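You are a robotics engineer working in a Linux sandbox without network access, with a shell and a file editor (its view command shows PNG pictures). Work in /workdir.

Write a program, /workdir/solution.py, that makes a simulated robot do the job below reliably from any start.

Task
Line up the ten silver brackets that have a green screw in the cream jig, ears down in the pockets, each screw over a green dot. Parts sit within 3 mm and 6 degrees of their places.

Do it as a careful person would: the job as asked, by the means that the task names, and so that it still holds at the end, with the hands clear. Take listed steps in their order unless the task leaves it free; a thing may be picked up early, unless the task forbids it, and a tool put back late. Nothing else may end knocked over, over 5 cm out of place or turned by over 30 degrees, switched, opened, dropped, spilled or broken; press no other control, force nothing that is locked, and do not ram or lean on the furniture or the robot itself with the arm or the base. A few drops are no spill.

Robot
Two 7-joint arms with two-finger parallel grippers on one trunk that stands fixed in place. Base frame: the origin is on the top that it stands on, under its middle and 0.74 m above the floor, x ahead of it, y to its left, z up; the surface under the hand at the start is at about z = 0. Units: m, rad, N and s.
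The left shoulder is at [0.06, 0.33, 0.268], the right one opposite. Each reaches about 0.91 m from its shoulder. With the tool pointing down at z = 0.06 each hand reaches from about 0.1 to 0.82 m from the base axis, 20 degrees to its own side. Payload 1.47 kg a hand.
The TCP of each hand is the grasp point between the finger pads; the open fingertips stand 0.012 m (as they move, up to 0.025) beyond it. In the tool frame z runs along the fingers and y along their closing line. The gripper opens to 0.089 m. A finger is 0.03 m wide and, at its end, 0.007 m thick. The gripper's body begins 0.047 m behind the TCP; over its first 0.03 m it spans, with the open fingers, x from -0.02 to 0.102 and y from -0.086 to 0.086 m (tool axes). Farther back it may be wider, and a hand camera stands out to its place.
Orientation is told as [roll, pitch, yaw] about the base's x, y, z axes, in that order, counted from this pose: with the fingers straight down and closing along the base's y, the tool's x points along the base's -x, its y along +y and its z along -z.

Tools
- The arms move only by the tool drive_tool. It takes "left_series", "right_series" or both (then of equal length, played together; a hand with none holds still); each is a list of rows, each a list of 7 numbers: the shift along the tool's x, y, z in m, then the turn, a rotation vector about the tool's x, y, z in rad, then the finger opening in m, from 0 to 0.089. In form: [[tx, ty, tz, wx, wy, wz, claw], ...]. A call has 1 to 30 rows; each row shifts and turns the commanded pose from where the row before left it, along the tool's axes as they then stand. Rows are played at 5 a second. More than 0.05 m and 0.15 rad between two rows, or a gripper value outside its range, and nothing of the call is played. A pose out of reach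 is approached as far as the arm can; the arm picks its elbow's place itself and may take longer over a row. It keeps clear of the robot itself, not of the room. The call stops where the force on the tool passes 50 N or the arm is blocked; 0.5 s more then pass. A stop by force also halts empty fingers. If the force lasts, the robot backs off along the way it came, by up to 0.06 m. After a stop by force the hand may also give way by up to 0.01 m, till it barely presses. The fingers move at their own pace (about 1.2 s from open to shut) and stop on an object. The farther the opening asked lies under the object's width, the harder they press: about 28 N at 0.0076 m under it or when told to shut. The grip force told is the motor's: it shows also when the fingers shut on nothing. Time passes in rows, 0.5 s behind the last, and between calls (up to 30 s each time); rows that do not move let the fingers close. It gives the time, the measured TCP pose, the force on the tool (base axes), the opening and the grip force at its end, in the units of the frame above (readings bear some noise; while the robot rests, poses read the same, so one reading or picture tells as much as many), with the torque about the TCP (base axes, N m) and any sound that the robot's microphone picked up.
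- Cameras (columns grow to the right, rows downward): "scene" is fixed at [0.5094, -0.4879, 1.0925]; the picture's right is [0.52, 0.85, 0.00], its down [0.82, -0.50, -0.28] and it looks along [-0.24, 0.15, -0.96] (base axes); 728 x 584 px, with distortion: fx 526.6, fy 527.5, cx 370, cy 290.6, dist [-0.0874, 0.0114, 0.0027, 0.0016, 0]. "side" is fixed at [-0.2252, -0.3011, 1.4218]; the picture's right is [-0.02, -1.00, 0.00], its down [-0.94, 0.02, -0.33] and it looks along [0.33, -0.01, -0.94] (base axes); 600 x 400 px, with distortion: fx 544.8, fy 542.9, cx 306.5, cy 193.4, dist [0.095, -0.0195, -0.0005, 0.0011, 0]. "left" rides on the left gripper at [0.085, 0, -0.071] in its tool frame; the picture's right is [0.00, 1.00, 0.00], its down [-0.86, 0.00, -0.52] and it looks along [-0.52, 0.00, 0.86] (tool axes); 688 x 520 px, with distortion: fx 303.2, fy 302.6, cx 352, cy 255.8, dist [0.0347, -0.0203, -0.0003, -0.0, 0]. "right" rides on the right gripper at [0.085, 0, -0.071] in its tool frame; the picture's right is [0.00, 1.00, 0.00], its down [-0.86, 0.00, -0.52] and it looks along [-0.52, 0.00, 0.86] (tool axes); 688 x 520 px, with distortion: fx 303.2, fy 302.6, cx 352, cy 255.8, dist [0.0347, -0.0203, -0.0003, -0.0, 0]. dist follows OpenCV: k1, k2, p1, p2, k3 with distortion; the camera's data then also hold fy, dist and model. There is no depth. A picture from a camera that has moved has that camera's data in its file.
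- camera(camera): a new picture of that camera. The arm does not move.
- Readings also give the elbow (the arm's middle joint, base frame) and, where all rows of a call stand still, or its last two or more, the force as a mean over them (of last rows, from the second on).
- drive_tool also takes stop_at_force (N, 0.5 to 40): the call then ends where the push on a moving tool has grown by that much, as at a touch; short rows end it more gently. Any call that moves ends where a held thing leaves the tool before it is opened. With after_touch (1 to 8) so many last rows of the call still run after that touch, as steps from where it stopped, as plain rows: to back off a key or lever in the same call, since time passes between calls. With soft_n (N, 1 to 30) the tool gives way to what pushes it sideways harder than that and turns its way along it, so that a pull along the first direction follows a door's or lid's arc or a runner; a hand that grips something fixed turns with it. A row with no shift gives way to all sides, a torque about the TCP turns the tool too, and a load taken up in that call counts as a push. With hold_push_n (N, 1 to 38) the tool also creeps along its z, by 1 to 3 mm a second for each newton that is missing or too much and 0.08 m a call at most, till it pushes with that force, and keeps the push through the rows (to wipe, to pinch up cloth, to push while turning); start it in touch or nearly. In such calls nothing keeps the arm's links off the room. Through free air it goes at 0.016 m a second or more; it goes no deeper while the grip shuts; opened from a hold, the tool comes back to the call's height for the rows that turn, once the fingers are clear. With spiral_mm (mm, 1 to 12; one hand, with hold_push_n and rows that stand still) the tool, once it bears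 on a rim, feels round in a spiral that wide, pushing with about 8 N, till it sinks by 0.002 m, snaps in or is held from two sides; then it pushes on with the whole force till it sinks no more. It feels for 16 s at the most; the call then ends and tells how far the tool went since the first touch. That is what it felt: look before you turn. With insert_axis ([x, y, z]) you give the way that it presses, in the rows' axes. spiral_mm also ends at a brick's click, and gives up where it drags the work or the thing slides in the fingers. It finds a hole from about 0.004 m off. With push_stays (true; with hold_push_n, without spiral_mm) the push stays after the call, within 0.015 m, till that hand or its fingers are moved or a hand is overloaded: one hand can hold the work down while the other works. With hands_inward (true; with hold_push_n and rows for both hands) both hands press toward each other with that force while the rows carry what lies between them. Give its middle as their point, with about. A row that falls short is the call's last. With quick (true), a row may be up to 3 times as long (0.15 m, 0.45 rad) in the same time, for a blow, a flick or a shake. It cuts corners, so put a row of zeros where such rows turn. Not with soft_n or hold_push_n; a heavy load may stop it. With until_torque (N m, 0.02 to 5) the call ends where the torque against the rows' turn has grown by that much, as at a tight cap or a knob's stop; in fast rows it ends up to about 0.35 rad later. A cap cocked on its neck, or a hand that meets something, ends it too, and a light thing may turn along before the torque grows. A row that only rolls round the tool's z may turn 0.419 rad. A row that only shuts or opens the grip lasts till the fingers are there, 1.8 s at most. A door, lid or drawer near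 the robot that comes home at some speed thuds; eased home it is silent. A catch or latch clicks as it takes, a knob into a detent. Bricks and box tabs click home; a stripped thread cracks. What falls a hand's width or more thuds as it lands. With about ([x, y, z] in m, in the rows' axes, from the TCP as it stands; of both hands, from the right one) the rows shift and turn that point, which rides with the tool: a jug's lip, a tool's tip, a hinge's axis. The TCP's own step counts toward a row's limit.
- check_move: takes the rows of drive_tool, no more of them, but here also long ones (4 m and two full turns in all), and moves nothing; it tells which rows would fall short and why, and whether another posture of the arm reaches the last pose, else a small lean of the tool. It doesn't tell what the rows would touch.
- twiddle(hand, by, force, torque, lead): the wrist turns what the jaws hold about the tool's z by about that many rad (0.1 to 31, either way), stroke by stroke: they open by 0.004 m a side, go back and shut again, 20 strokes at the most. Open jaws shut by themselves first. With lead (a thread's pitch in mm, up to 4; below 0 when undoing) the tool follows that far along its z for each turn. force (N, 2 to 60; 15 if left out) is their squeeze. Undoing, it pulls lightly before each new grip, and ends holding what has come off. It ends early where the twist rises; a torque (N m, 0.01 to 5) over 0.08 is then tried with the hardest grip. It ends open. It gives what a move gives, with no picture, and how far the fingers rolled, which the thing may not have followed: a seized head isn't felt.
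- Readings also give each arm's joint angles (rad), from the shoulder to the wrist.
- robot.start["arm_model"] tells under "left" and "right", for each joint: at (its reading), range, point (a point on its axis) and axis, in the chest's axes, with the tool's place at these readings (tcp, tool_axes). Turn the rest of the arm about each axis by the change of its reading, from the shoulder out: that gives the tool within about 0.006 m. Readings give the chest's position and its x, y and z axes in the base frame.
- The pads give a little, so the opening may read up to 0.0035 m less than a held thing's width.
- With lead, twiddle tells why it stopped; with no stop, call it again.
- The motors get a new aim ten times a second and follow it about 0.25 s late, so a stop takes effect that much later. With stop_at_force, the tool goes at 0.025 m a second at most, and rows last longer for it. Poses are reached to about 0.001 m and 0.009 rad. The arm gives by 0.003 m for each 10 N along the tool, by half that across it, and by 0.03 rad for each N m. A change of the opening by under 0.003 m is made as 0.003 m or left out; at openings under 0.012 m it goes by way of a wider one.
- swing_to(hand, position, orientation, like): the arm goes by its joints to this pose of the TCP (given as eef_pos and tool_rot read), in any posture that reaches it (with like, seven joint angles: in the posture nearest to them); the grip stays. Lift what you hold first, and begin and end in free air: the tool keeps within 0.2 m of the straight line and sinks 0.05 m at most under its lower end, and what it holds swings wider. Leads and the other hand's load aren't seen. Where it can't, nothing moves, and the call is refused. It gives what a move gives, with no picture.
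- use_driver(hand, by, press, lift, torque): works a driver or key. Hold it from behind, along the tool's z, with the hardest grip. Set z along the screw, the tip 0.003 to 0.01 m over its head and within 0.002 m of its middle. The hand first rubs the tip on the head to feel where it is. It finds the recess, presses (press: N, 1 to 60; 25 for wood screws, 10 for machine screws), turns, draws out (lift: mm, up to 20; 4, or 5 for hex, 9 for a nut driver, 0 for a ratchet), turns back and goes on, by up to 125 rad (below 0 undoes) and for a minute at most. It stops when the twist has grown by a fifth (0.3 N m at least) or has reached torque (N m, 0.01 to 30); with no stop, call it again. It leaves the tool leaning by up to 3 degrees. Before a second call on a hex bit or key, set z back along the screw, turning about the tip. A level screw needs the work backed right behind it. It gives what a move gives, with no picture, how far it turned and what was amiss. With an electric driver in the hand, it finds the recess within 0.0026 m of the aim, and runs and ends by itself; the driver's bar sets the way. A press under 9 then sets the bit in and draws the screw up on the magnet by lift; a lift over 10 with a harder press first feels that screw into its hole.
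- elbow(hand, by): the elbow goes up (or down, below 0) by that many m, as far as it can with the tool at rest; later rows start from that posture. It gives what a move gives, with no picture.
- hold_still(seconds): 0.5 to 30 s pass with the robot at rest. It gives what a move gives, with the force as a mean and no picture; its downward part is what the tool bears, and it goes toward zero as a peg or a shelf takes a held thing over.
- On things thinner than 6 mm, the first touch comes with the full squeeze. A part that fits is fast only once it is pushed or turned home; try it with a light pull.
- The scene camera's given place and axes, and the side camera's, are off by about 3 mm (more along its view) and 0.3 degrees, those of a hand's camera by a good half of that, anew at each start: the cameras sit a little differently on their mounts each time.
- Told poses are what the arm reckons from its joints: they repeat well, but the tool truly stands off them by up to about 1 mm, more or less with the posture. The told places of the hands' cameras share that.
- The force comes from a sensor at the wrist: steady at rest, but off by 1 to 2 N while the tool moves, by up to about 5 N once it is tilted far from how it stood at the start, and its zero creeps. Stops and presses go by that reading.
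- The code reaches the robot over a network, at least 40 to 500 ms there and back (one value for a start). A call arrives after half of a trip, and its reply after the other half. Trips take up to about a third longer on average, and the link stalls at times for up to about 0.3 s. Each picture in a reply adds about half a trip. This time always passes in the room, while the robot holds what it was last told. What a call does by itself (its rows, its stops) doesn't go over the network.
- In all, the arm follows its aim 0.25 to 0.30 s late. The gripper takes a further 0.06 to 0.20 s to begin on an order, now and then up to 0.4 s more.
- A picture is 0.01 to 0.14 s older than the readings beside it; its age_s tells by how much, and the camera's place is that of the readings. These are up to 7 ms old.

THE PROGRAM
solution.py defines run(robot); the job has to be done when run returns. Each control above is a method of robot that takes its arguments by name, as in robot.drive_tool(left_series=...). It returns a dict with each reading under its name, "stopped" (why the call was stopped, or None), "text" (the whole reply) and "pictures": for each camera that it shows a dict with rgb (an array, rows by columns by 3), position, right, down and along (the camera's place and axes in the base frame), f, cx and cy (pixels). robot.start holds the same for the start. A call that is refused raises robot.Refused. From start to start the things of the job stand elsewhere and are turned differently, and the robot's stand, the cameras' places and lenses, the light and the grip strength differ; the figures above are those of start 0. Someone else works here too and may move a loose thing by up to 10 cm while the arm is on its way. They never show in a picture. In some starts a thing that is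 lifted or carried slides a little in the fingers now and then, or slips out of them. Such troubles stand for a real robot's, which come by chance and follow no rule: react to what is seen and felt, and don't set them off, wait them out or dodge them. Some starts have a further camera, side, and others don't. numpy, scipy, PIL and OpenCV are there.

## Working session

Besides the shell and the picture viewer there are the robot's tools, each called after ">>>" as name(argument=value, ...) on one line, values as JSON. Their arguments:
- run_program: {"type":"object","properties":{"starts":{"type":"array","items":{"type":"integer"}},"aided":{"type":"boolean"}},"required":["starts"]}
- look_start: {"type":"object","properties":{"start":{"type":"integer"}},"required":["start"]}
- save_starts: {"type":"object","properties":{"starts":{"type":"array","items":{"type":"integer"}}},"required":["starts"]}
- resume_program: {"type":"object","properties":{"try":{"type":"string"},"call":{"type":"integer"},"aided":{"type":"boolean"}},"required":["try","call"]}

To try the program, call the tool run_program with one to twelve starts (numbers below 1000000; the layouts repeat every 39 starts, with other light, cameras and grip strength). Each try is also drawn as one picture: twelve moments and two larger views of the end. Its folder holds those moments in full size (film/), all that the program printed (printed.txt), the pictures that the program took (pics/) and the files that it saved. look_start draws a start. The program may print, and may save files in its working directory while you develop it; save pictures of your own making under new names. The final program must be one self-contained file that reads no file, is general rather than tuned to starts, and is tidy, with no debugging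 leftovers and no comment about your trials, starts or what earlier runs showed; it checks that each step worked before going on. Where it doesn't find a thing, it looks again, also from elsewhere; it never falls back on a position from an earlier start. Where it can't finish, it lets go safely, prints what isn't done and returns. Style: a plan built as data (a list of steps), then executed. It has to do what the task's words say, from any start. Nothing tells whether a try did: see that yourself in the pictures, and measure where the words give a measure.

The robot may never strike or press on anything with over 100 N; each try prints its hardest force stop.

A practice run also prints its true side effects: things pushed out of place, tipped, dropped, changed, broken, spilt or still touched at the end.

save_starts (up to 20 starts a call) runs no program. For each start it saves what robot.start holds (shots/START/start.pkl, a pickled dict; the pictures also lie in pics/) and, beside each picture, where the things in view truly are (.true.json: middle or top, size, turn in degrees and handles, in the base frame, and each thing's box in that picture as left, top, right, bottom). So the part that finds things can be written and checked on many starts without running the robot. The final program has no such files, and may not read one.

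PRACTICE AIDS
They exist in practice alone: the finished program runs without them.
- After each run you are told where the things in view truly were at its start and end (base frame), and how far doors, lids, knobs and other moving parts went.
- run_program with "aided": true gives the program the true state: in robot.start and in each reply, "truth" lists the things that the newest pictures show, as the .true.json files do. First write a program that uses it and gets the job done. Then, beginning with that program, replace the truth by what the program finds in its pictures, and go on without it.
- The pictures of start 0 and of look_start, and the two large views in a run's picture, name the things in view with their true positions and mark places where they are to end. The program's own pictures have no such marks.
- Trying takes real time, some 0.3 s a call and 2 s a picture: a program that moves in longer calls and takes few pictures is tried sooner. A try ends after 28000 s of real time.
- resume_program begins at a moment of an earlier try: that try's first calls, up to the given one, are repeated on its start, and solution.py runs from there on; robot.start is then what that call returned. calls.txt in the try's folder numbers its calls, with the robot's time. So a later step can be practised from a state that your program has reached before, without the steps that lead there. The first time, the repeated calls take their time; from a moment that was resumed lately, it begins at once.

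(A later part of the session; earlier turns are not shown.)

```bash
cd /workdir && cat src/i_bracket.py src/j_search.py src/m_mover.py
```

```text
# ------------------------------------------------------ the bracket's shape
# Its frame lies on the ears' underside: x along the bridge, y toward the tab with the screw.

def mirrored(points):
    return np.vstack([points, np.array(points) * (1, -1, 1)])


def outline(corners, heights):
    """Points about every 1.5 mm along a line through corners given in mm, each with the line's direction."""
    corners = 0.001 * np.column_stack([corners, np.full(len(corners), heights)])
    points, directions = [], []
    for a, b in zip(corners, corners[1:]):
        count = max(1, round(np.linalg.norm(b - a) / 0.0015))
        points += [a + (b - a) * (n + 0.5) / count for n in range(count)]
        directions += [unit(b - a)] * count
    return np.stack([points, directions], axis=1)


def hole(x, y, half_length, half_width):
    around = np.linspace(0, 2 * np.pi, 9)
    return outline(np.column_stack([x + half_length * np.cos(around), y + half_width * np.sin(around)]), 0.7)


HALF_TURN = np.diag([-1.0, -1.0, 1.0, 1.0])
HALF_EAR = outline([(51.1, 0), (51.1, 2.9), (53.3, 5), (53.3, 14.1), (52.4, 16), (50, 16.8), (45, 16.7), (42.9, 15.8),
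                    (42.2, 13.5), (42.3, 9.5)], 0.8)
EAR = np.vstack([part * (1, side, 1) for side in (1, -1) for part in (
    HALF_EAR, outline([(40, 8), (35, 7.7)], 0.8), hole(47.85, 11.7, 1.9, 1.9), outline([(32.5, 6)] * 2, (3, 18)))]
    + [hole(41.25, 0, 2, 3.2)])
EDGES = np.vstack([EAR, EAR * (-1, 1, 1)] + [outline(corners, 20) for corners in (
    [(-32, -6), (32, -6)], [(-32, 6), (3, 6)], [(13.5, 6), (32, 6)], [(3.8, 6.5), (3.8, 9.5)],
    [(12.3, 6.5), (12.3, 9.5)])])
SOLID_PARTS = 0.001 * np.array([((-33, -5.2, 19.4), (33, 5.2, 20.2)), ((4.6, 5, 19.4), (11.9, 10.5, 20.2)),
                                ((31.8, -6, 1.5), (33, 6, 19)), ((-33, -6, 1.5), (-31.8, 6, 19)),
                                ((33, -6.5, 0.3), (38.5, 6.5, 0.7)), ((-38.5, -6.5, 0.3), (-33, 6.5, 0.7)),
                                ((44, -9, 0.3), (50, 9, 0.7)), ((-50, -9, 0.3), (-44, 9, 0.7)),
                                ((4, 9.5, 7), (12.5, 10.5, 19))])
EAR_METAL = 0.001 * mirrored([(x, y, 1) for x, y in ((47.5, 15), (44, 12), (51.5, 12), (47.5, 8), (50.5, 7.5),
                                                     (47.5, 3.5), (37, 4.5))])
EAR_GROUND = 0.001 * mirrored([(x, y, 1) for x, y in ((56, 0), (57, 6), (57, 13), (54, 19.5), (47.5, 20.5),
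                                                      (41, 19), (38, 14))])
BRIDGE_METAL = 0.001 * mirrored([(x, 2.5, 20) for x in range(-27, 28, 9)])
BRIDGE_GROUND = 0.001 * mirrored([(x, 10, 20) for x in (-22, -17, 0, 17, 22)])
SILHOUETTE = ((EAR_METAL, EAR_GROUND), (EAR_METAL * (-1, 1, 1), EAR_GROUND * (-1, 1, 1)), (BRIDGE_METAL, BRIDGE_GROUND))
TAB_TOP = 0.001 * np.array([(x, y, 20) for x in (6, 8.3, 10.5) for y in (8, 9)])
SCREW_HEAD = 0.001 * np.array([(8.3 + x, y, 12 + z) for x in (-2, 0, 2) for y in (12.5, 14) for z in (-2, 0, 2)])


def lowest_point(bracket):
    return apply(bracket, EDGES[:, 0])[:, 2].min()


def in_sight(view, bracket, points):
    """Which points of a bracket a picture shows, hidden neither by the robot, the bracket itself nor glare."""
    eye, placed = apply(inverse(bracket), view.eye), apply(bracket, points)
    return (view.shows(placed) & (sample(view.glare, view.project(placed)) < 0.5)
            & ~hidden_by_boxes(eye, points + 0.001 * unit(eye - points), SOLID_PARTS))


# -------------------------------------------------------- finding brackets

def spot_brackets(view, room, coarsest=0.0026):
    """Rough poses at which a bracket's silhouette stands out against the blue table."""
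    step = 0.002
    cells = room.cells[::4, ::4].reshape(-1, 3)
    cells = cells[view.shows(cells) & (view.pixel_size(cells) < coarsest) & (room.wall_distance(cells) > 0)]
    if len(cells) == 0:
        return []
    low, high = cells.min(axis=0) - 0.08, cells.max(axis=0) + 0.08
    layers = {}
    for height in (0.001, 0.02):
        points = plane_grid(low, high, step, height)
        layers[height] = np.where(view.shows(points), sample(view.not_blue, view.project(points)), np.nan)
    bridge = layers[0.02] > 0.5
    slender = bridge & ~ndimage.maximum_filter(ndimage.minimum_filter(bridge, 13), 13)
    middles = np.argwhere(slender[33:-33, 33:-33]) + 33

    def mean_metal(turn, points, unseen):
        places = middles[:, None] + np.round(apply(turn, points)[:, :2] / step).astype(int)
        return np.nan_to_num(layers[points[0, 2]][places[..., 0], places[..., 1]], nan=unseen).mean(axis=1)

    yaws = np.arange(48) * np.pi / 48
    contrasts = np.array([[mean_metal(turn, metal, 0.5) - mean_metal(turn, ground, 0.2) for metal, ground in SILHOUETTE]
                          for turn in (flat_pose(0, 0, 0, yaw) for yaw in yaws)])
    scores = np.where(contrasts.min(axis=1) > 0.2, contrasts.mean(axis=1), 0)
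    found = []
    while scores.size and scores.max() > 0.5:
        yaw, middle = np.unravel_index(scores.argmax(), scores.shape)
        found.append(flat_pose(*(low[:2] + step * middles[middle]), 0, yaws[yaw]))
        scores[:, np.linalg.norm(middles - middles[middle], axis=1) * step < 0.025] = 0
    return found


def edge_normals(view, points, directions):
    """Unit normals, in the picture, of edges that run through the points in the given directions."""
    return unit(view.project(points + 1e-4 * directions) - view.project(points))[..., ::-1] * (1, -1)


def fit_bracket(views, guess, ranges, pivot=np.eye(4), least_in_sight=0.3):
    """The pose near a guess at which a bracket's edges match the pictures best, and the share of them that do.

    The ranges bound the shifts along and the turns about the axes of a pivot in the bracket's frame.
    """
    sights = [(view, EDGES[in_sight(view, guess, EDGES[:, 0])]) for view in views]
    sights = [(view, apply(inverse(pivot), edges[:, 0]),
               edge_normals(view, apply(guess, edges[:, 0]), edges[:, 1] @ guess[:3, :3].T))
              for view, edges in sights if len(edges) >= least_in_sight * len(EDGES)]
    if not sights:
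        return guess, 0.0
    origin = guess @ pivot
    levers = [np.linalg.norm(np.delete(sights[0][1], axis, 1), axis=1).max() for axis in range(3)]
    strides = 2.5 * max(view.pixel_size(guess[:3, 3]) for view, _, _ in sights) / np.array([1, 1, 1, *levers])
    ranges = np.array(ranges, float)
    free = np.eye(6)[ranges > 0] * strides

    def pixels_at(view, points, changes):
        turns = Rotation.from_rotvec(changes[:, 3:]).as_matrix()
        return view.project(apply(origin, points @ np.swapaxes(turns, 1, 2) + changes[:, None, :3]))

    def misfits(change, reach):
        """For all edge points: offset to the nearest edge, its strength, and how each free motion moves them."""
        columns = []
        for view, points, normals in sights:
            here, *moved = pixels_at(view, points, change + np.vstack([np.zeros(6), 0.1 * free]))
            slopes = 10 * ((np.array(moved) - here) * normals).sum(axis=2).T
            columns.append((*view.nearest_edges(here, normals, reach), slopes))
        return map(np.concatenate, zip(*columns))

    def refine(change):
        for reach in (3, 2, 1.5, 1.5):
            offsets, strengths, slopes = misfits(change, reach)
            weights = strengths / (1 + (2 * offsets / reach) ** 2)
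            normal = slopes.T @ (slopes * weights[:, None]) + np.eye(len(free))
            change = change + np.linalg.solve(normal, slopes.T @ (weights * offsets)) @ free
        offsets, strengths, _ = misfits(change, 2.5)
        return np.mean(np.minimum(2 * strengths, 1) / (1 + offsets ** 4)), change

    counts = np.ceil(ranges / strides - 0.01).astype(int)
    if np.prod(2.0 * counts + 1) <= 15000:
        changes = np.stack(np.meshgrid(*[np.arange(-n, n + 1) for n in counts]), axis=-1).reshape(-1, 6) * strides
    else:
        changes = np.random.default_rng(0).uniform(-1, 1, (15000, 6)) * ranges
    scores = np.concatenate([sum(view.edge_strength(pixels_at(view, points, batch), normals).sum(axis=1)
                                 for view, points, normals in sights)
                             for batch in np.array_split(changes, 1 + len(changes) // 1000)])
    support, change = max(map(refine, changes[np.argsort(-scores)[:1 + len(changes) // 600]]), key=lambda fit: fit[0])
    return origin @ pose(change[:3], change[3:]) @ inverse(pivot), support


def tab_sign(view, bracket):
    """Above 0 where the tab and the screw show on the bracket's own +y side, below 0 on the other."""
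    def signs_of_tab(side):
        tab, head = (view.project(apply(side, points)) for points in (TAB_TOP, SCREW_HEAD))
        return sample(view.not_blue, tab).mean() + sample(view.greenness, head).max()

    return signs_of_tab(bracket) - signs_of_tab(bracket @ HALF_TURN)


def shows_screw(view, bracket):
    """True where the green screw shows, False where it plainly is missing, None where the picture can't tell."""
    head = SCREW_HEAD[in_sight(view, bracket, SCREW_HEAD)]
    green = np.sort(sample(view.greenness, view.project(apply(bracket, head))))
    if len(head) >= 4 and green[-3] > 0.5:
        return True
    if len(head) >= 14 and green[-1] < 0.25 and view.pixel_size(bracket[:3, 3]) < 0.001:
        return False
    return None


def is_brass(view, bracket):
    metal = np.vstack([metal for metal, _ in SILHOUETTE])
    red, _, blue = sample(view.smooth, view.project(apply(bracket, metal))).T
    return np.median((red - blue) / (red + blue + 8)) > 0.16


# ------------------------------------------ finding a bracket that has fallen

MIDDLE = pose((0, 0, 0.01))
VOXEL, SEARCH_REACH, SEARCH_LEVELS = 0.003, 30, 11  # reach and levels in voxels
EDGE_SLOPES = np.arange(8) * np.pi / 8
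ALL_TURNS = Rotation.from_euler(
    "xyz", list(product(range(-180, 180, 12), range(-15, 16, 5), range(0, 180, 4))), degrees=True).as_matrix()
HALF_JIG = np.vstack(
    [outline([(x, -204), (x, 204)], z)[:, 0] for x, z in ((54, 0), (54, 9), (61.5, 9), (61.5, -8))]
    + [outline([(38, y + side), (54, y + side)], 7)[:, 0] for y in range(-200, 201, 40) for side in (-2, 2)])
JIG_EDGES = np.vstack([HALF_JIG, HALF_JIG * (-1, 1, 1)])  # of its side walls and of the ribs between its pockets


def without_edges(view, points):
    """A copy of a picture in which the edges of known things, given as points, count as unseen."""
    mask = np.zeros(view.rgb.shape[:2], np.uint8)
    for pixel in view.project(points).round().astype(int).tolist():
        cv2.circle(mask, pixel, 2, 1, -1)
    copy = replace(view)
    copy.edge_tensor = view.edge_tensor * (1 - mask[..., None])
    copy.glare = np.maximum(view.glare, cv2.dilate(mask, np.ones((3, 3))))
    return copy


def edge_volumes(view, voxels, spot):
    """For each slope in the picture: how much such an edge stands out where each voxel shows, in percent."""
    pixels, shown = view.project(voxels), view.shows(voxels)
    radius = int(np.clip(round(0.002 / view.pixel_size(spot)), 1, 5))
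    disc = cv2.getStructuringElement(cv2.MORPH_ELLIPSE, (2 * radius + 1,) * 2)
    xx, xy, yy = np.moveaxis(view.edge_tensor, 2, 0)
    volumes = []
    for angle in EDGE_SLOPES:
        slope = np.sqrt(np.maximum(np.cos(2 * angle) * (xx - yy) + 2 * np.sin(2 * angle) * xy, 0), dtype=np.float32)
        strength = cv2.dilate(slope / (slope + 0.05), disc)
        volumes.append(shown * sample(strength - 0.5 * cv2.GaussianBlur(strength, (0, 0), 4 * radius), pixels))
    return (100 * np.array(volumes)).astype(np.int16)


def likely_poses(views, spot):
    """For every turn of a bracket the place near a spot at which most of its edges show; the best come first."""
    border, below = 20, 12
    across = VOXEL * np.arange(-SEARCH_REACH - border, SEARCH_REACH + border + 1)
    heights = 0.008 + VOXEL * np.arange(-below, SEARCH_LEVELS + below)
    z, x, y = np.meshgrid(heights, spot[0] + across, spot[1] + across, indexing="ij")
    voxels = np.stack([x, y, z], axis=-1).reshape(-1, 3)
    first, length = below * x[0].size, SEARCH_LEVELS * x[0].size
    inner = np.flatnonzero(np.abs(voxels[first:first + length, :2] - spot[:2]).max(axis=1) < SEARCH_REACH * VOXEL)
    points = (EDGES[::4, 0] - MIDDLE[:3, 3]) @ np.swapaxes(ALL_TURNS, 1, 2)
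    directions = EDGES[::4, 1] @ np.swapaxes(ALL_TURNS, 1, 2)
    offsets = first + np.round(points / VOXEL).astype(int) @ (len(across), 1, x[0].size)
    over_table = np.searchsorted(voxels[first + inner, 2], -points[..., 2].min(axis=1) - 0.003)
    volumes = np.concatenate([edge_volumes(view, voxels, spot) for view in views]).ravel()
    starts, patches = [], []
    for index, view in enumerate(views):
        normals = edge_normals(view, spot + points, directions)
        slopes = np.round(np.arctan2(normals[..., 1], normals[..., 0]) / EDGE_SLOPES[1]).astype(int) % len(EDGE_SLOPES)
        starts.append((index * len(EDGE_SLOPES) + slopes) * len(voxels) + offsets)
        patches.append(np.round(view.project(spot + points) / 6).astype(int) @ (1, 1000) * len(views) + index)
    found = []
    for turn, turn_starts, turn_patches, lowest in zip(ALL_TURNS, np.hstack(starts), np.hstack(patches), over_table):
        scores = np.zeros(length, np.int16)
        for start in dict(zip(turn_patches.tolist(), turn_starts.tolist())).values():  # a patch of pixels counts once
            scores += volumes[start:start + length]
        best = inner[lowest + scores[inner[lowest:]].argmax()]
        found.append((scores[best], pose(voxels[first + best], rotvec_of(turn)) @ inverse(MIDDLE)))
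    return [bracket for _, bracket in sorted(found, key=lambda entry: -entry[0])]


def at_rest(bracket):
    """A bracket's pose set down on the table if it nearly touches it; pictures tell heights least well."""
    return raised(bracket, 0.0007 - lowest_point(bracket)) if lowest_point(bracket) < 0.0055 else bracket


def sinks_in(bracket, jig):
    """Whether a bracket in this pose would reach into the table, the jig's floor or its side walls."""
    points = apply(bracket, EDGES[:, 0])
    x, y = np.abs(apply(inverse(jig), points)[:, :2]).T
    ground = ((x < 0.06) & (y < 0.2)) * (JIG_FLOOR + 0.009 * (x > 0.058))
    return (points[:, 2] < ground - 0.004).any()


def search_bracket(views, spot, jig):
    """The pose of a bracket that lies in any way near a spot, and how well the pictures bear that out."""
    def refined(bracket):
        for _ in range(2):
            bracket, support = fit_bracket(views, bracket, [1e-9] * 6, MIDDLE)
        share_in_sight = np.mean([in_sight(view, bracket, EDGES[:, 0]) for view in views])
        return bracket, support * np.sqrt(share_in_sight) * (not sinks_in(bracket, jig))

    bracket, score = max(map(refined, likely_poses(views, np.append(spot[:2], 0.02))[:200]), key=lambda fit: fit[1])
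    if sum(tab_sign(view, bracket) for view in views) < 0:
        bracket, score = refined(bracket @ HALF_TURN)
    return at_rest(bracket), score


# ------------------------------------------------------- moving and looking

PARKED = np.array([0, -0.96, 0, 2.09, 0, 2.02, 0])
ALL_HEADINGS = np.arange(12) * np.pi / 6
NEARLY = (0, -0.5, 0.5)  # turns by which a heading may differ from the one wanted
OBLIQUE, STEEP = 0.45, 0.15  # slants of a look


def viewpoint(target, height, heading, slant):
    """Tool pose at a given height whose camera sees a spot of the table at a slant, from the side of the heading."""
    offset = slant * (height + 0.071) - 0.085
    x, y = target[0] + offset * np.cos(heading), target[1] + offset * np.sin(heading)
    return flat_pose(x, y, height, heading + np.pi) @ FINGERS_DOWN


def posture_cost(postures, clearances):
    """Penalty for postures close to an obstacle, to a joint's end or to an upright upper arm, which steers badly."""
    slack = np.minimum(postures - JOINT_MIN, JOINT_MAX - postures)
    return (1.5 * np.maximum(1 - clearances, 0) + 4 * np.maximum(0.25 - slack, 0).sum(axis=-1)
            + 4 * np.maximum(0.2 - np.abs(postures[:, 1]), 0))


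class Mover:
    """Moves one arm at a time along planned paths; the other waits folded above its shoulder."""

    def __init__(self, rig, room):
        self.rig, self.room = rig, room
        self.random = np.random.default_rng(0)
        self.working = None
        self.bumps = 0

    def planner(self, hand, opening=WIDE_OPEN, load=None):
        """A planner for the time when the other arm is parked."""
        return Planner(self.room, hand, arm_spheres(OTHER[hand], PARKED), opening, load)

    def is_near(self, hand, posture, within):
        return np.abs(self.rig.spheres(hand) - arm_spheres(hand, posture, self.rig.opening(hand))).max() < within

    def travel(self, hand, goal, load=None):
        """Swing to a posture in short steps, planning anew where a step is refused or the arm strays."""
        for attempt in range(5):
            planner = Planner(self.room, hand, self.rig.spheres(OTHER[hand]), self.rig.opening(hand), load)
            path = planner.route(self.rig.posture(hand), goal, self.random, skip=8 * max(attempt - 1, 0))
            if path is None:
                break
            for stop in (stop for a, b in zip(path, path[1:]) for stop in between(a, b, 0.7 / (1 + attempt))[1:]):
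                if not self.step(planner, stop):
                    break
            else:
                return
        raise NoWay(f"the {hand} arm found no way to its next posture")

    def step(self, planner, stop):
        """One swing, if the way from where the arm truly stands is clear; returns whether it was made."""
        hand, before = planner.hand, self.rig.posture(planner.hand)
        if not planner.leg_test(before, stop, 0.25)(before, stop) or not self.rig.swing(hand, stop):
            return False
        if planner.load is not None and not self.rig.holds(hand):
            raise StepFailed("the bracket left the fingers on the way")
        if self.rig.readings["stopped"]:
            self.bumps += 1
            self.rig.swing(hand, before)
            raise StepFailed(f"the {hand} arm met something on its way")
        return True

    def park(self, hand):
        if not self.is_near(hand, PARKED, 0.03):
            self.travel(hand, PARKED)

    def take_turn(self, hand):
        self.park(OTHER[hand])
        self.working = hand

    def look_at(self, target, height, headings=ALL_HEADINGS, hands=HANDS, slant=OBLIQUE):
        """A picture of a spot from the viewpoint that is easiest to reach, or None if there is none."""
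        choices = []
        for hand in hands:
            planner = self.planner(hand)
            for heading in headings:
                tool = viewpoint(target, height, heading, slant)
                postures, clearances = planner.stances(tool)
                if len(postures) == 0:
                    continue
                costs = effort(postures, self.rig.posture(hand)) + posture_cost(postures, clearances)
                best = postures[costs.argmin()]
                eye = (tool @ self.rig.mount[hand])[:3, 3]
                blockers = self.rig.sight_blockers(hand, arm_spheres(hand, best))
                if not hidden_by_spheres(eye, unit(np.array([[*target[:2], 0]]) - eye), blockers)[0]:
                    choices.append((costs.min() + 2 * (hand != self.working), hand, best))
        for _, hand, posture in sorted(choices, key=lambda choice: choice[0])[:3]:
            try:
                self.take_turn(hand)
                self.travel(hand, posture)
            except NoWay:
                continue
            self.rig.set_opening(hand, WIDE_OPEN)
            return self.rig.look(hand)
        return None
```

```bash
cd /workdir && cat src/n_grips.py src/x_plan.py x_dbg.py
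```

```text
# -------------------------------------------------------------------- grips

HOVER = 0.046  # height of a bracket's lowest point while it is carried
LEGS, BRIDGE, EAR_EDGES = (0.066, 0.08), (0.0116, 0.024), (0.0335, 0.046)  # width, and the opening to come in with


@dataclass(eq=False)
class Grip:
    """A way to hold a bracket: the tool's pose and the side that the fingers come from, both in its frame."""
    tool: np.ndarray
    side: np.ndarray
    width: float
    opening: float
    cost: float

    def way_up(self, bracket):
        return bracket[:3, :3] @ self.side

    def way_aside(self, bracket):
        """The level step that takes the open fingers away from the ears of a bracket that lies rolled over."""
        return 0.03 * np.sign(self.tool[2, 3]) * bracket[:3, 2] * (1, 1, 0)

    def suits(self, bracket):
        """Whether the fingers come from above and stay over the ground that a bracket in this pose rests on."""
        corners = [(side * FINGER_HALF_WIDTH, 0, tip_length(self.width)) for side in (-1, 1)]
        tips = apply(bracket @ self.tool, corners)
        return self.way_up(bracket)[2] > 0.53 and tips[:, 2].min() > lowest_point(bracket)

    def hover_pose(self, bracket):
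        way = self.way_up(bracket)
        return pose(way / way[2] * max(HOVER - lowest_point(bracket), 0.038)) @ bracket @ self.tool


def make_grips(tips, leans, part, cost):
    """The fingertips come down a frame's z axis and shut along its y; the hand may lean about that line."""
    def tool(yaw, lean):
        return (tips @ flat_pose(0, 0, FINGER_HALF_WIDTH * abs(np.sin(lean)), yaw) @ FINGERS_DOWN
                @ pose(rotvec=(0, lean, 0)) @ pose((0, 0, -tip_length(part[0]))))

    return [Grip(tool(yaw, lean), tips[:3, 2], *part, cost + 4 * lean ** 2 + 0.8 * abs(lean))
            for yaw in (0, np.pi) for lean in np.radians(leans)]


def all_grips():
    """From above: by the legs or across the bridge. From the side: by the legs. From below: by an ear."""
    grips = make_grips(flat_pose(0, 0, 0.0045, np.pi / 2), (0, -15, 15, -30, 30, -45), LEGS, 0)
    for x in (-0.018, 0.029):
        grips += make_grips(pose((x, 0, 0.009)), (0, -15, 15, -30, 30), BRIDGE, 1.5)
    for flip, (slant, depth) in product((np.eye(4), HALF_TURN), ((0, 0.021), (0.26, 0.018), (0.52, 0.019))):
        ear_edge = flip @ pose((0, 0.0168, 0.0025), (-np.pi / 2 - slant, 0, 0))
        grips += make_grips(ear_edge @ flat_pose(0, -FINGER_HALF_WIDTH, -depth, np.pi / 2), (0,), LEGS,
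                            5 + 2 * slant - 100 * depth)
    for x in (-0.048, 0.048):
        grips += make_grips(pose((x, 0, 0.005), (np.pi, 0, 0)), (0,), EAR_EDGES, 3)
    return sorted(grips, key=lambda grip: grip.cost)


GRIPS = all_grips()


def fingers_crowd(tool, opening, points):
    """Whether the open fingers would meet one of the points on their way down to a pose."""
    points = points[np.linalg.norm(points[:, :2] - tool[:2, 3], axis=1) < 0.12]
    local = np.vstack([apply(inverse(raised(tool, height)), points) for height in (0, 0.007, 0.014)])[:, None]
    boxes = finger_boxes(opening)
    return ((local > boxes[:, 0] - 0.001) & (local < boxes[:, 1] + 0.001)).all(axis=2).any()


@dataclass
class Transfer:
    """One carry: who takes the bracket how, from which posture, and to which seat."""
    hand: str
    pocket: int  # None for a seat on the bare table
    seat: np.ndarray
    grip: Grip
    over_source: np.ndarray
    over_seat: np.ndarray
    is_level: bool
    cost: float


class Chooser:
    """Finds the hand, grip and postures for carrying one bracket, and shuns those that were tried on it."""

    def __init__(self, mover, source, obstacles, tried):
        self.mover, self.source, self.tried, self.known = mover, source, tried, {}
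        self.grip_costs = {grip: grip.cost + 4 * fingers_crowd(source @ grip.tool, grip.opening, obstacles)
                           + sum(transfer.grip is grip for transfer in tried) for grip in GRIPS if grip.suits(source)}

    def approaches(self, hand, grip, bracket):
        """Postures over a bracket's place from which the hand can go straight to it, and their costs."""
        key = (hand, grip, bracket.tobytes())
            planner = self.mover.planner(hand, grip.opening)
            top, bottom = grip.hover_pose(bracket), bracket @ grip.tool
            postures, clearances = planner.stances(top)
            if len(postures):
                stride = 1 + len(postures) // 60
                postures = postures[::stride]
                clearances = np.minimum(clearances[::stride], planner.descents(postures, top, bottom))
            usable = clearances > 0
            self.known[key] = postures[usable], posture_cost(postures[usable], clearances[usable])

    def posture_pairs(self, hand, grip, seat):
        """A few unlike pairs of postures over the bracket and over its seat, with their costs; the cheapest first."""
        starts, start_costs = self.approaches(hand, grip, self.source)
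        if len(starts) == 0 or not grip.suits(seat):
            return
        ends, end_costs = self.approaches(hand, grip, seat)
        start_costs = (start_costs + 0.2 * effort(starts, self.mover.rig.posture(hand)) + self.grip_costs[grip]
                       + 2 * sum(effort(starts, transfer.over_source) < 0.6 for transfer in self.tried))
        costs = start_costs[:, None] + 0.6 * effort(starts[:, None], ends) + end_costs
        for _ in range(3):
            if not np.isfinite(costs).any():
                return
            start, end = np.unravel_index(costs.argmin(), costs.shape)
            yield costs[start, end], starts[start], ends[end]
            costs[np.ix_(effort(starts, starts[start]) < 1, effort(ends, ends[end]) < 1)] = np.inf

    def route(self, hand, grip, start, end, **options):
        planner = self.mover.planner(hand, grip.width, inverse(grip.tool))
        return planner.route(start, end, self.mover.random, **options)

    def cheapest(self, hand, pocket, seat):
        """The cheapest carry by one hand to one seat, or None. One that can't stay low and level costs more."""
        best = None
        for grip in sorted(self.grip_costs, key=self.grip_costs.get):
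            if best and best.cost < self.grip_costs[grip] + 1:
                break
            for cost, start, end in self.posture_pairs(hand, grip, seat):
                if best and best.cost <= cost:
                    break
                is_level = self.route(hand, grip, start, end, level_only=True) is not None
                if is_level or not best or cost + 8 < best.cost:
                    best = Transfer(hand, pocket, seat, grip, start, end, is_level, cost + 8 * (not is_level))
        return best

    def choose(self, seats):
        """A carry to the first of the seats (hand, pocket, pose) that allows a level one, else any, else None."""
        others = []
        for transfer in filter(None, (self.cheapest(*seat) for seat in seats)):
            if transfer.is_level:
                return transfer
            others.append(transfer)
        return next((transfer for transfer in sorted(others, key=lambda transfer: transfer.cost)
                     if self.route(transfer.hand, transfer.grip, transfer.over_source, transfer.over_seat)), None)


# ----------------------------------------------------------------- the plan

@dataclass
class Step:
    name: str
    action: Callable
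    arguments: tuple = ()
    tries: int = 3


def make_plan(job):
    return [
        Step("map the table, its walls and the leaflets", job.map_room, tries=1),
        Step("survey the table and find the jig", job.locate_jig),
        *[Step(f"calibrate the {hand} camera", job.calibrate_camera, (hand,)) for hand in HANDS],
        *[Step(f"seat bracket {count} of {POCKETS}", job.fill, (count,), tries=8) for count in range(1, POCKETS + 1)],
        Step("check the whole row", job.check_row, tries=5),
        *[Step(f"take the {hand} hand clear", job.mover.park, (hand,)) for hand in HANDS],
    ]


def carry_out(job, step):
    """Try a step till it works; after a failure the hand first sets down what it holds."""
    for _ in range(step.tries):
        try:
            step.action(*step.arguments)
            return True
        except (StepFailed, ValueError, job.rig.robot.Refused) as failure:
            print(f"{step.name}: {failure}")
        with suppress(StepFailed):
            job.set_down()
        if job.mover.bumps > 2:
            break
    return False


def run(robot):
    job = Job(robot)
    plan = make_plan(job)
    for index, step in enumerate(plan):
        if not carry_out(job, step):
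            for hand in HANDS:
                with suppress(StepFailed):
                    job.mover.park(hand)
            print("Not done:", "; ".join(left.name for left in plan[index:]))
            return
    print("All ten brackets lie in their pockets.")
# ---- dev instrumentation
import pickle as _pk
_run = run
import builtins as _b
def print(*a):
    with open('dbg.txt', 'a') as f: _b.print(*a, file=f)
    if not str(a[0]).startswith('DBG'): _b.print(*a)
SABOTAGE = None
def run(robot):
    views, swings = [], []
    look, swing = Rig.look, Rig.swing
    def my_look(self, camera):
        v = look(self, camera); d = {k: getattr(v, k) for k in ('camera','matrix','distortion','hand','tool','opening')}
        d['time'] = self.readings['time']; d['posture'] = {h: self.posture(h) for h in HANDS}; d['truth'] = self.last_truth; views.append(d); print('DBG pic', len(views) - 1, d['time'])
        _pk.dump((views, self.told_mount, self.mount), open('views.pkl', 'wb')); _pk.dump(swings, open('swings.pkl', 'wb')); return v
    class Proxy:
        def __getattr__(self, n): return getattr(robot, n)
        def camera(self, **k):
            r = robot.camera(**k); Rig.last_truth = r.get('truth'); return r
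        def swing_to(self, **k):
            try: return robot.swing_to(**k)
            except robot.Refused as e: print('DBG refused', str(e)[:160]); raise
    def my_swing(self, h, q):
        q0 = self.posture(h); ok = swing(self, h, q); e = np.abs(self.spheres(h) - arm_spheres(h, q, self.opening(h))).max()
        swings.append((h, q0, q, self.posture(h), ok, self.opening(h), self.readings['time']))
        if not ok or e > 0.04 or self.readings['stopped']: print('DBG swing', h, ok, q0.round(2), q.round(2), self.posture(h).round(2), round(e, 3), self.readings['stopped'], self.opening(h), self.tool(h)[:3, 3])
        return ok
    drive = Rig.drive
    def off(a, b):
        d = inverse(a) @ b; return (d[:3, 3] * 1000).round(1), np.degrees(rotvec_of(d[:3, :3])).round(1)
    def my_drive(self, h, goal, *a, **k):
        r = drive(self, h, goal, *a, **k)
        if r: print('DBG drv stop', *off(goal, self.tool(h)), r[:110], self.readings[h + '_ft_force'], self.opening(h))
        return r
    Rig.look, Rig.swing, Rig.drive = my_look, my_swing, my_drive
    fl = Job.find_again
    def my_fl(self, b):
        print('DBG lost', b.pose[:3, 3].round(3), round(np.degrees(yaw_of(b.pose))), self.rig.readings['time']); r = fl(self, b)
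        T = [t for t in Rig.last_truth or [] if t['name'] == 'zinc bracket']
        if T: t = min(T, key=lambda t: np.linalg.norm(t['centre'] - apply(b.pose, [0, 0, 0.01]))); print('DBG truth', t['centre'], t['yaw'], t['tilt'])
        return r
    Job.find_again = my_fl
    if SABOTAGE: SABOTAGE()
    _run(Proxy())
```

```bash
cd /workdir && cat src/p_job.py
```

```text
# ------------------------------------------------------------------ the job

SURVEY_HEIGHT, WIDE_HEIGHT, SEARCH_HEIGHT, CLOSE_HEIGHT = 0.34, 0.16, 0.13, 0.07
TOUCH_FORCE = 6
GOOD_SUPPORT = 0.55


@dataclass(eq=False)
class Loose:
    """A bracket that is not yet in a pocket."""
    pose: np.ndarray
    grain: float  # pixel size of the picture that its pose comes from
    has_screw: bool = None
    was_checked: bool = False
    attempts: int = 0
    tried: list = field(default_factory=list)  # the transfers that were begun with it
    views: list = field(default_factory=list)  # for one that lies tilted or raised: the pictures that show how

    def lies_at(self, other):
        return np.linalg.norm(self.pose[:2, 3] - other[:2, 3]) < 0.012 and abs(self.pose[:3, 0] @ other[:3, 0]) > 0.98

    def update(self, view, found):
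        """Take in a new sight of it. Which side has the tab only changes where the picture shows that plainly."""
        if self.pose[:3, 0] @ found[:3, 0] < 0:
            found = found @ HALF_TURN
        sign = tab_sign(view, found)
        if sign < -0.4:
            found, self.pose, self.has_screw = found @ HALF_TURN, self.pose @ HALF_TURN, None
        grain = view.pixel_size(found[:3, 3])
        if grain < 1.3 * self.grain:
            self.pose, self.grain = found, grain
        screw = shows_screw(view, found) if abs(sign) > 0.4 else None
        if screw is not None and (grain < 0.001 or self.has_screw is None):
            self.has_screw = screw


def is_gone(view, bracket):
    """Whether a picture plainly shows bare table where a part of this bracket should be."""
    parts = [apply(bracket, metal) for metal, _ in SILHOUETTE]
    return view.pixel_size(bracket[:3, 3]) < 0.0018 and any(
        view.shows(part).all() and sample(view.not_blue, view.project(part)).mean() < 0.2 for part in parts)


def sits_in(seat, bracket):
    shift, turn = gap(seat, bracket)
    return shift < 0.003 and turn < 0.04


def is_seated(view, seat):
    """Whether a picture shows a bracket down in a pocket, and not the wrong way round."""
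    found, support = fit_bracket([view], seat, (0.003, 0.003, 0.002, 0, 0, 0.03))
    print("DBG seat", round(support, 2), ((inverse(seat) @ found)[:3, 3] * 1000).round(1), round(gap(seat, found)[1], 3), round(tab_sign(view, found), 2))
    return support > GOOD_SUPPORT and sits_in(seat, found) and tab_sign(view, found) > -0.4


class Job:
    """What is known of the table, and the steps that act on it."""

    def __init__(self, robot):
        self.rig = Rig(robot)
        self.room = Room()
        self.mover = Mover(self.rig, self.room)
        self.survey_views = []
        self.jig = {}  # its pose as each arm reckons it
        self.loose = []
        self.lost = []  # brackets that have to be looked for near their last known pose
        self.not_found = []  # those that did not show there
        self.filled = {}  # for each filled pocket: the jig's poses as they were reckoned at that time
        self.pocket_failures = [0] * POCKETS

    # ---- seeing

    def observe(self, view):
        """Bring the map and the list of loose brackets up to date with a picture."""
        self.room.add(view)
        seen = []
        for guess in spot_brackets(view, self.room):
            found, support = fit_bracket([view], guess, (0.003, 0.003, 0, 0, 0, 0.06))
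            if support < GOOD_SUPPORT or is_brass(view, found):
                continue
            bracket = next((known for known in self.loose if known.lies_at(found)), None)
            if bracket is None:
                bracket = Loose(found, np.inf)
                self.loose.append(bracket)
            if not bracket.views:
                bracket.update(view, found)
            seen.append(bracket)
        self.loose = [bracket for bracket in self.loose
                      if bracket in seen or bracket.views or not is_gone(view, bracket.pose)]

    def look_at(self, *where, **how):
        view = self.mover.look_at(*where, **how)
        if view is not None:
            self.observe(view)
        return view

    def map_room(self):
        for camera, picture in self.rig.robot.start["pictures"].items():
            self.room.add(self.rig.view_of(camera, picture))
        self.room.find_walls_and_leaflets()

    def survey(self):
        """Sweep the hand cameras over the table; a repeated sweep looks from other places."""
        shift = self.mover.random.uniform(-0.12, 0.12, 2) if self.survey_views else np.zeros(2)
        for y in np.arange(0.5 + shift[1], self.room.right + 0.1, -0.22):
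            view = self.look_at((self.room.far - 0.44 + shift[0], y), SURVEY_HEIGHT, (np.pi / 2, -np.pi / 2),
                                ["left" if y > 0 else "right"])
            if view is not None:
                self.survey_views.append(view)
        self.room.find_walls_and_leaflets()

    def locate_jig(self):
        self.survey()
        jig = find_jig(self.survey_views) if self.survey_views else None
        if jig is None:
            raise StepFailed("the row of green dots was not found")
        self.jig = dict.fromkeys(HANDS, jig)

    def pockets_from(self, hand):
        """The pockets in their order from this hand's end of the jig."""
        leftward = sorted(range(POCKETS), key=lambda number: self.seat(hand, number)[1, 3])
        return leftward if hand == "right" else leftward[::-1]

    def seat(self, hand, number):
        return pocket_pose(self.filled.get(number, self.jig)[hand], number)

    def calibrate_camera(self, hand):
        """Look at the dots from four sides and work out how the camera truly sits on the hand."""
        target = dot_places(self.jig[hand])[self.pockets_from(hand)[2]]
        views = [self.mover.look_at(target, height, heading + np.array([0, -0.4, 0.4]), [hand])
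                 for heading, height in zip(np.arange(4) * np.pi / 2, (CLOSE_HEIGHT, 0.11) * 2)]
        views = [view for view in views if view is not None and len(find_dots(view)) >= 3]
        if len(views) < 3:
            raise StepFailed(f"the {hand} camera saw the dots from too few sides")
        mount, jig, misfit = calibrate(views, self.rig.told_mount[hand], self.jig[hand])
        if np.median(np.abs(misfit)) > 1.5:
            raise StepFailed(f"the dots do not fit the {hand} camera's pictures")
        self.rig.mount[hand], self.jig[hand] = mount, jig
        for view in views:
            view.camera = view.tool @ mount
            self.observe(view)

    def check_screw(self, bracket):
        """Look at a bracket from the side of its tab, or else from above, till it shows whether it has a screw."""
        for height, turns, slant in ((CLOSE_HEIGHT, NEARLY, OBLIQUE), (WIDE_HEIGHT, (*NEARLY, -1, 1), OBLIQUE),
                                     (0.1, ALL_HEADINGS, STEEP), (WIDE_HEIGHT, ALL_HEADINGS, STEEP)):
            self.look_at(bracket.pose[:3, 3], height, yaw_of(bracket.pose) + np.pi / 2 + np.array(turns), slant=slant)
            if bracket.has_screw is not None or bracket not in self.loose:
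                break
        bracket.was_checked = True

    def next_bracket(self):
        """A loose bracket with a green screw: first one that lies astray, then one for the arm that is at work."""
        def order(bracket):
            return (not bracket.views, bracket.attempts // 2, self.nearer_hand(bracket) != self.mover.working,
                    np.linalg.norm(bracket.pose[:2, 3] - self.jig["right"][:2, 3]))

        has_swept = False
        while True:
            sure = [bracket for bracket in self.loose if bracket.has_screw]
            unsure = [bracket for bracket in self.loose if bracket.has_screw is None and not bracket.was_checked]
            if len(sure) < POCKETS - len(self.filled) and unsure:
                self.check_screw(min(unsure, key=order))
            elif sure:
                return min(sure, key=order)
            elif not has_swept:
                self.survey()
                has_swept = True
            else:
                self.loose = [Loose(bracket.pose, bracket.grain) for bracket in self.loose]
                self.search_wider()
                raise StepFailed("no further bracket with a green screw was in sight")

    @staticmethod
    def nearer_hand(bracket):
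        return "left" if bracket.pose[1, 3] > 0 else "right"

    def known_edges(self, hand):
        """Points on the edges of the jig, of the brackets in it and of the loose ones."""
        brackets = [self.seat(hand, number) for number in self.filled] + [bracket.pose for bracket in self.loose]
        return np.vstack([apply(self.jig[hand], JIG_EDGES)] + [apply(bracket, EDGES[:, 0]) for bracket in brackets])

    def lose(self, bracket):
        self.loose = [other for other in self.loose if other is not bracket]
        self.lost.append(bracket)

    def search_near(self, spot):
        """Pose of a bracket near a spot that is not yet known, with its pictures. A faint find has to repeat."""
        edges, before = {hand: self.known_edges(hand) for hand in HANDS}, None
        for _ in range(3):
            heading = self.mover.random.uniform(0, 2 * np.pi)
            views = [self.look_at(spot, SEARCH_HEIGHT, heading + 2.1 * side + np.array(NEARLY), slant=slant)
                     for side, slant in enumerate((OBLIQUE, STEEP, OBLIQUE))]
            if not all(views):
                views += [self.look_at(spot, WIDE_HEIGHT, slant=slant) for slant in (STEEP, OBLIQUE)]
            views = [without_edges(view, edges[view.hand]) for view in views if view]
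            found, score = search_bracket(views, spot, self.jig[views[-1].hand]) if views else (None, 0)
            print("DBG found", len(views), round(score, 2), found is not None and (apply(found, MIDDLE[:3, 3]).round(4), Rotation.from_matrix(found[:3, :3]).as_euler("xyz", degrees=True).round()))
            if score < 0.25:
                break
            if score > 0.7 or (before is not None and np.less(gap(before, found), (0.008, 0.25)).all()):
                return found, views
            before, spot = found, found[:3, 3]
        return None, []

    def find_again(self, bracket):
        """Work out how a bracket lies now that went missing; returns whether it was found."""
        known = list(self.loose)
        found, views = self.search_near(bracket.pose[:3, 3])
        if found is None:
            return False
        self.loose = [other for other in self.loose if other in known or gap(other.pose, found)[0] > 0.025]
        pockets = [number for number in range(POCKETS) if sits_in(self.seat(views[-1].hand, number), found)]
        self.filled.update({number: dict(self.jig) for number in pockets})
        if not pockets:
            lies_flat = np.abs(apply(found, EDGES[:, 0]) - EDGES[:, 0])[:, 2].max() < 0.002
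            bracket.pose, bracket.grain, bracket.views = found, np.inf, [] if lies_flat else views
            self.loose.append(bracket)
        return True

    def find_lost(self):
        while self.lost:
            if not self.find_again(self.lost[-1]) and self.lost[-1].tried:
                self.not_found.append(self.lost[-1])
            self.lost.pop()

    def search_wider(self):
        """Search all around the places where brackets went missing and did not show, the latest first."""
        for bracket, x, y in product(self.not_found[::-1], (-0.07, 0.07), (-0.07, 0.07)):
            if self.find_again(replace(bracket, pose=pose((x, y, 0)) @ bracket.pose)):
                self.not_found.remove(bracket)
                return

    def check_row(self):
        """Look over all pockets once more, and seat anew what does not show in its place."""
        doubtful = set(self.filled)
        for slant, number in product((STEEP, OBLIQUE), self.pockets_from(self.mover.working)):
            if number in doubtful:
                view = self.mover.look_at(self.seat(self.mover.working, number)[:3, 3], 0.1, slant=slant)
                seats = {other: self.seat(view.hand, other) for other in doubtful} if view else {}
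                doubtful -= {other for other, seat in seats.items()
                             if view.pixel_size(seat[:3, 3]) < 0.0009 and is_seated(view, seat)}
        for number in doubtful:
            self.lost.append(Loose(self.seat(self.mover.working, number), np.inf, True))
            del self.filled[number]
        self.fill(POCKETS)

    # ---- carrying

    def obstacles(self, bracket):
        """Points on what the fingers must not meet when they reach for a bracket."""
        hand, clutter = self.nearer_hand(bracket), self.room.clutter()
        for frame, half_size in ((flat_pose(*bracket.pose[:3, 3], yaw_of(bracket.pose)), (0.06, 0.03)),
                                 (self.jig[hand], (0.08, 0.22))):
            clutter = clutter[(np.abs(apply(inverse(frame), clutter)[:, :2]) > half_size).any(axis=1)]
        others = [other.pose for other in self.loose if other is not bracket]
        others += [self.seat(hand, number) for number in self.filled]
        return np.vstack([clutter, apply(self.jig[hand], JIG_EDGES)] + [apply(other, EDGES[:, 0]) for other in others])

    def is_covered(self, seat, bracket):
        """Whether a loose bracket other than this one lies over a seat."""
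        return any((np.abs(apply(inverse(seat) @ other.pose, EDGES[:, 0])[:, :2]) < (0.055, 0.02)).all(axis=1).any()
                   for other in self.loose if other is not bracket)

    def table_seats(self, hand, bracket, roll):
        """Poses on bare patches of the table in front of an arm, in which a bracket is rolled about its length."""
        handy = (0.38, 0.33 if hand == "left" else -0.33, 0)
        spots = sorted(self.room.bare_spots(0.075), key=lambda spot: np.linalg.norm(spot - handy))
        rolled = pose(rotvec=(roll, 0, 0))
        return [flat_pose(*spot[:2], 0.002 - lowest_point(rolled), yaw_of(bracket.pose) + turn) @ rolled
                for spot in spots[:12:3] for turn in np.radians([90, -90, 45, -45, 0, 135, -135, 180])]

    def choose_transfer(self, bracket):
        """A carry into a free pocket, or else onto the table, so that the bracket comes to rest more upright."""
        chooser = Chooser(self.mover, bracket.pose, self.obstacles(bracket), bracket.tried)
        hands = self.nearer_hand(bracket), OTHER[self.nearer_hand(bracket)]
        seats = [(hand, number, self.seat(hand, number)) for hand in hands for number in self.pockets_from(hand)
                 if number not in self.filled and not self.is_covered(self.seat(hand, number), bracket)]
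        transfer = chooser.choose(sorted(seats, key=lambda seat: self.pocket_failures[seat[1]]))
        for roll in np.radians([0, 48, -48, 120, -120, 135]):
            transfer = transfer or chooser.choose([(hand, None, seat) for hand in hands
                                                   for seat in self.table_seats(hand, bracket, roll)])
        if transfer is None:
            raise StepFailed("no hand can take the bracket")
        return transfer

    def lower(self, hand, goal, way_up):
        """Line up over a pose and feel the way down to it; returns how far short of it the hand ended."""
        def shortfall():
            return (self.rig.tool(hand) - goal)[:3, 3] @ way_up

        planner = self.mover.planner(hand, self.rig.opening(hand))
        if planner.descents(self.rig.posture(hand), self.rig.tool(hand), goal, jerkiest=0.35)[0] < -0.3:
            raise StepFailed(f"the {hand} arm has no room to go down")
        self.rig.drive(hand, pose(shortfall() * way_up) @ goal)
        self.rig.drive(hand, goal, stride=0.004, stop_at_force=TOUCH_FORCE)
        return shortfall()

    def approach(self, bracket, transfer):
        """Go over a bracket and see how it truly lies."""
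        hand, planned = transfer.hand, bracket.pose
        self.mover.take_turn(hand)
        self.rig.set_opening(hand, transfer.grip.opening)
        self.mover.travel(hand, transfer.over_source)
        view = self.rig.look(hand)
        self.observe(view)
        if bracket not in self.loose:
            raise StepFailed("the bracket is no longer where it was seen")
        tilt = 0.05 if bracket.views else 0
        found, support = fit_bracket([view] + bracket.views, bracket.pose, (0.004, 0.004, 0.003, tilt, tilt, 0.04))
        shift, turn = gap(planned, found)
        print("DBG hover", round(support, 2), found[:3, 3].round(4), round(np.degrees(yaw_of(found)), 1), round(shift, 4), round(turn, 2), bracket.has_screw)
        if support < (0.3 if bracket.views else GOOD_SUPPORT):
            self.lose(bracket)
            raise StepFailed("the bracket does not show clearly where it was seen")
        bracket.pose = at_rest(found) if bracket.views else found
        if not bracket.has_screw or shift > 0.015 or turn > 0.3:
            raise StepFailed("the bracket does not lie as it was seen before")

    def grasp(self, bracket, transfer):
        """Go down and shut the fingers; if they don't end as far apart as they should, open them and back off."""
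        hand, grip, above = transfer.hand, transfer.grip, self.rig.tool(transfer.hand)
        short = self.lower(hand, bracket.pose @ grip.tool, grip.way_up(bracket.pose))
        if short < 0.005:
            if self.rig.readings["stopped"]:
                self.rig.drive(hand, raised(self.rig.tool(hand), 0.0015))
            self.rig.set_opening(hand, grip.width - 0.009)
        width = self.rig.opening(hand)
        print("DBG grip", round(short, 4), width, self.rig.readings[hand + "_grasp_force"], self.rig.readings[hand + "_ft_force"])
        if not -0.005 < width - grip.width < 0.003:
            self.rig.set_opening(hand, grip.opening)
            self.rig.drive(hand, above)
            if bracket.views:
                self.lose(bracket)
            raise StepFailed(f"the fingers ended {short:.3f} m short of the bracket and {width:.3f} m apart")
        self.lose(bracket)

    def measure_load(self, view, grip):
        """Pose of the held bracket in the tool's frame; it may have slid or turned between the pads."""
        pads, expected = grip.tool @ pose((0, 0, 0.012)), view.tool @ inverse(grip.tool)
        held, support = fit_bracket([view], expected, (0.008, 0.0005, 0.012, 0, 0.35, 0), pads, least_in_sight=0.15)
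        if gap(held, expected)[1] < 0.13:
            held, _ = fit_bracket([view], expected, (0.008, 0.0005, 0.012, 0, 0, 0), pads, least_in_sight=0.15)
        print("DBG held", round(support, 2), ((slide := inverse(pads) @ grip.tool @ inverse(view.tool) @ held @ pads)[:3, 3] * 1000).round(1), np.degrees(rotvec_of(slide[:3, :3])).round(1))
        if support < 0.45 or tab_sign(view, held) < -0.4:
            raise StepFailed("the bracket does not hang in the fingers as it should")
        return inverse(view.tool) @ held

    def move_held(self, hand, goal):
        self.rig.drive(hand, goal)
        self.check_hold(hand)

    def check_hold(self, hand):
        if not self.rig.holds(hand):
            raise StepFailed("the bracket left the fingers")

    def set_in_pocket(self, transfer):
        """Lower the held bracket till its ears lie on the pocket's floor; if they meet something sooner, aim anew."""
        hand, grip, number = transfer.hand, transfer.grip, transfer.pocket
        for _ in range(3):
            view = self.rig.look(hand)
            self.check_hold(hand)
            load = self.measure_load(view, grip)
            self.jig[hand] = refit_jig(view, self.jig[hand], number)
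            short = self.lower(hand, self.seat(hand, number) @ inverse(load), grip.side)
            print("DBG down", round(short, 4), bool(self.rig.readings["stopped"]), self.rig.readings[hand + "_ft_force"], self.rig.opening(hand))
            self.check_hold(hand)
            if short < 0.004:
                return
            self.move_held(hand, view.tool)
        self.pocket_failures[number] += 1
        self.lost.append(Loose(transfer.seat, np.inf, True))
        raise StepFailed("the ears meet something above the pocket's floor")

    def carry(self, bracket, transfer):
        """Take the gripped bracket to its seat and leave it there. If that fails, it goes back to where it lay."""
        hand, grip, load = transfer.hand, transfer.grip, inverse(transfer.grip.tool)
        try:
            self.move_held(hand, grip.hover_pose(bracket.pose))
            self.mover.travel(hand, transfer.over_seat, load)
            if transfer.pocket is None:
                self.lower(hand, transfer.seat @ grip.tool, grip.way_up(transfer.seat))
            else:
                self.set_in_pocket(transfer)
        except StepFailed:
            if self.rig.holds(hand):
                with suppress(StepFailed):
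                    self.mover.travel(hand, transfer.over_source, load)
            raise
        finally:
            bracket.pose = self.rig.tool(hand) @ load
        self.let_go(grip.way_aside(transfer.seat))

    def confirm_seat(self, bracket, transfer):
        self.rig.set_opening(transfer.hand, WIDE_OPEN)
        if not is_seated(self.rig.look(transfer.hand), self.seat(transfer.hand, transfer.pocket)):
            raise StepFailed("the bracket does not show in its pocket")
        self.lost.remove(bracket)
        self.filled[transfer.pocket] = dict(self.jig)

    def fill(self, count):
        """Seat brackets till so many pockets are filled; an overturned one is first set right on the table."""
        for _ in range(5):
            self.find_lost()
            if len(self.filled) >= count:
                return
            bracket = self.next_bracket()
            bracket.attempts += 1
            transfer = self.choose_transfer(bracket)
            print("DBG", self.rig.readings["time"], transfer.hand, transfer.pocket, transfer.grip.width, transfer.grip.side.round(2), np.degrees(np.arcsin(transfer.grip.tool[2, 0])).round(), round(transfer.cost, 1), bracket.pose[:2, 3].round(3), transfer.seat[:3, 3].round(3), Rotation.from_matrix(transfer.seat[:3, :3]).as_euler("xyz", degrees=True).round())
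            bracket.tried.append(transfer)
            self.approach(bracket, transfer)
            self.grasp(bracket, transfer)
            self.carry(bracket, transfer)
            if transfer.pocket is not None:
                self.confirm_seat(bracket, transfer)
        raise StepFailed("a bracket keeps coming to rest the wrong way up")

    def set_down(self):
        """Lower whatever the working hand still holds till it rests on something, and let go."""
        hand = self.mover.working
        if hand is None:
            return
        tool = self.rig.tool(hand)
        if self.rig.holds(hand) and tool[2, 3] > 0.04:
            self.rig.drive(hand, raised(tool, 0.02 - tool[2, 3]), stride=0.004, stop_at_force=TOUCH_FORCE)
        self.let_go()

    def let_go(self, aside=(0, 0, 0)):
        """Open the working hand a little, draw it aside and take it up, clear of the things on the table."""
        hand = self.mover.working
        if self.rig.holds(hand) or self.rig.asked_opening[hand] not in [grip.opening for grip in GRIPS]:
            self.rig.set_opening(hand, min(self.rig.opening(hand) + 0.008, WIDE_OPEN))
        if np.linalg.norm(aside) > 0.003:
            self.rig.drive(hand, pose(aside) @ self.rig.tool(hand))
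        tool = self.rig.tool(hand)
        if tool[2, 3] < CLOSE_HEIGHT - 0.005:
            self.rig.drive(hand, raised(tool, CLOSE_HEIGHT - tool[2, 3]))
```

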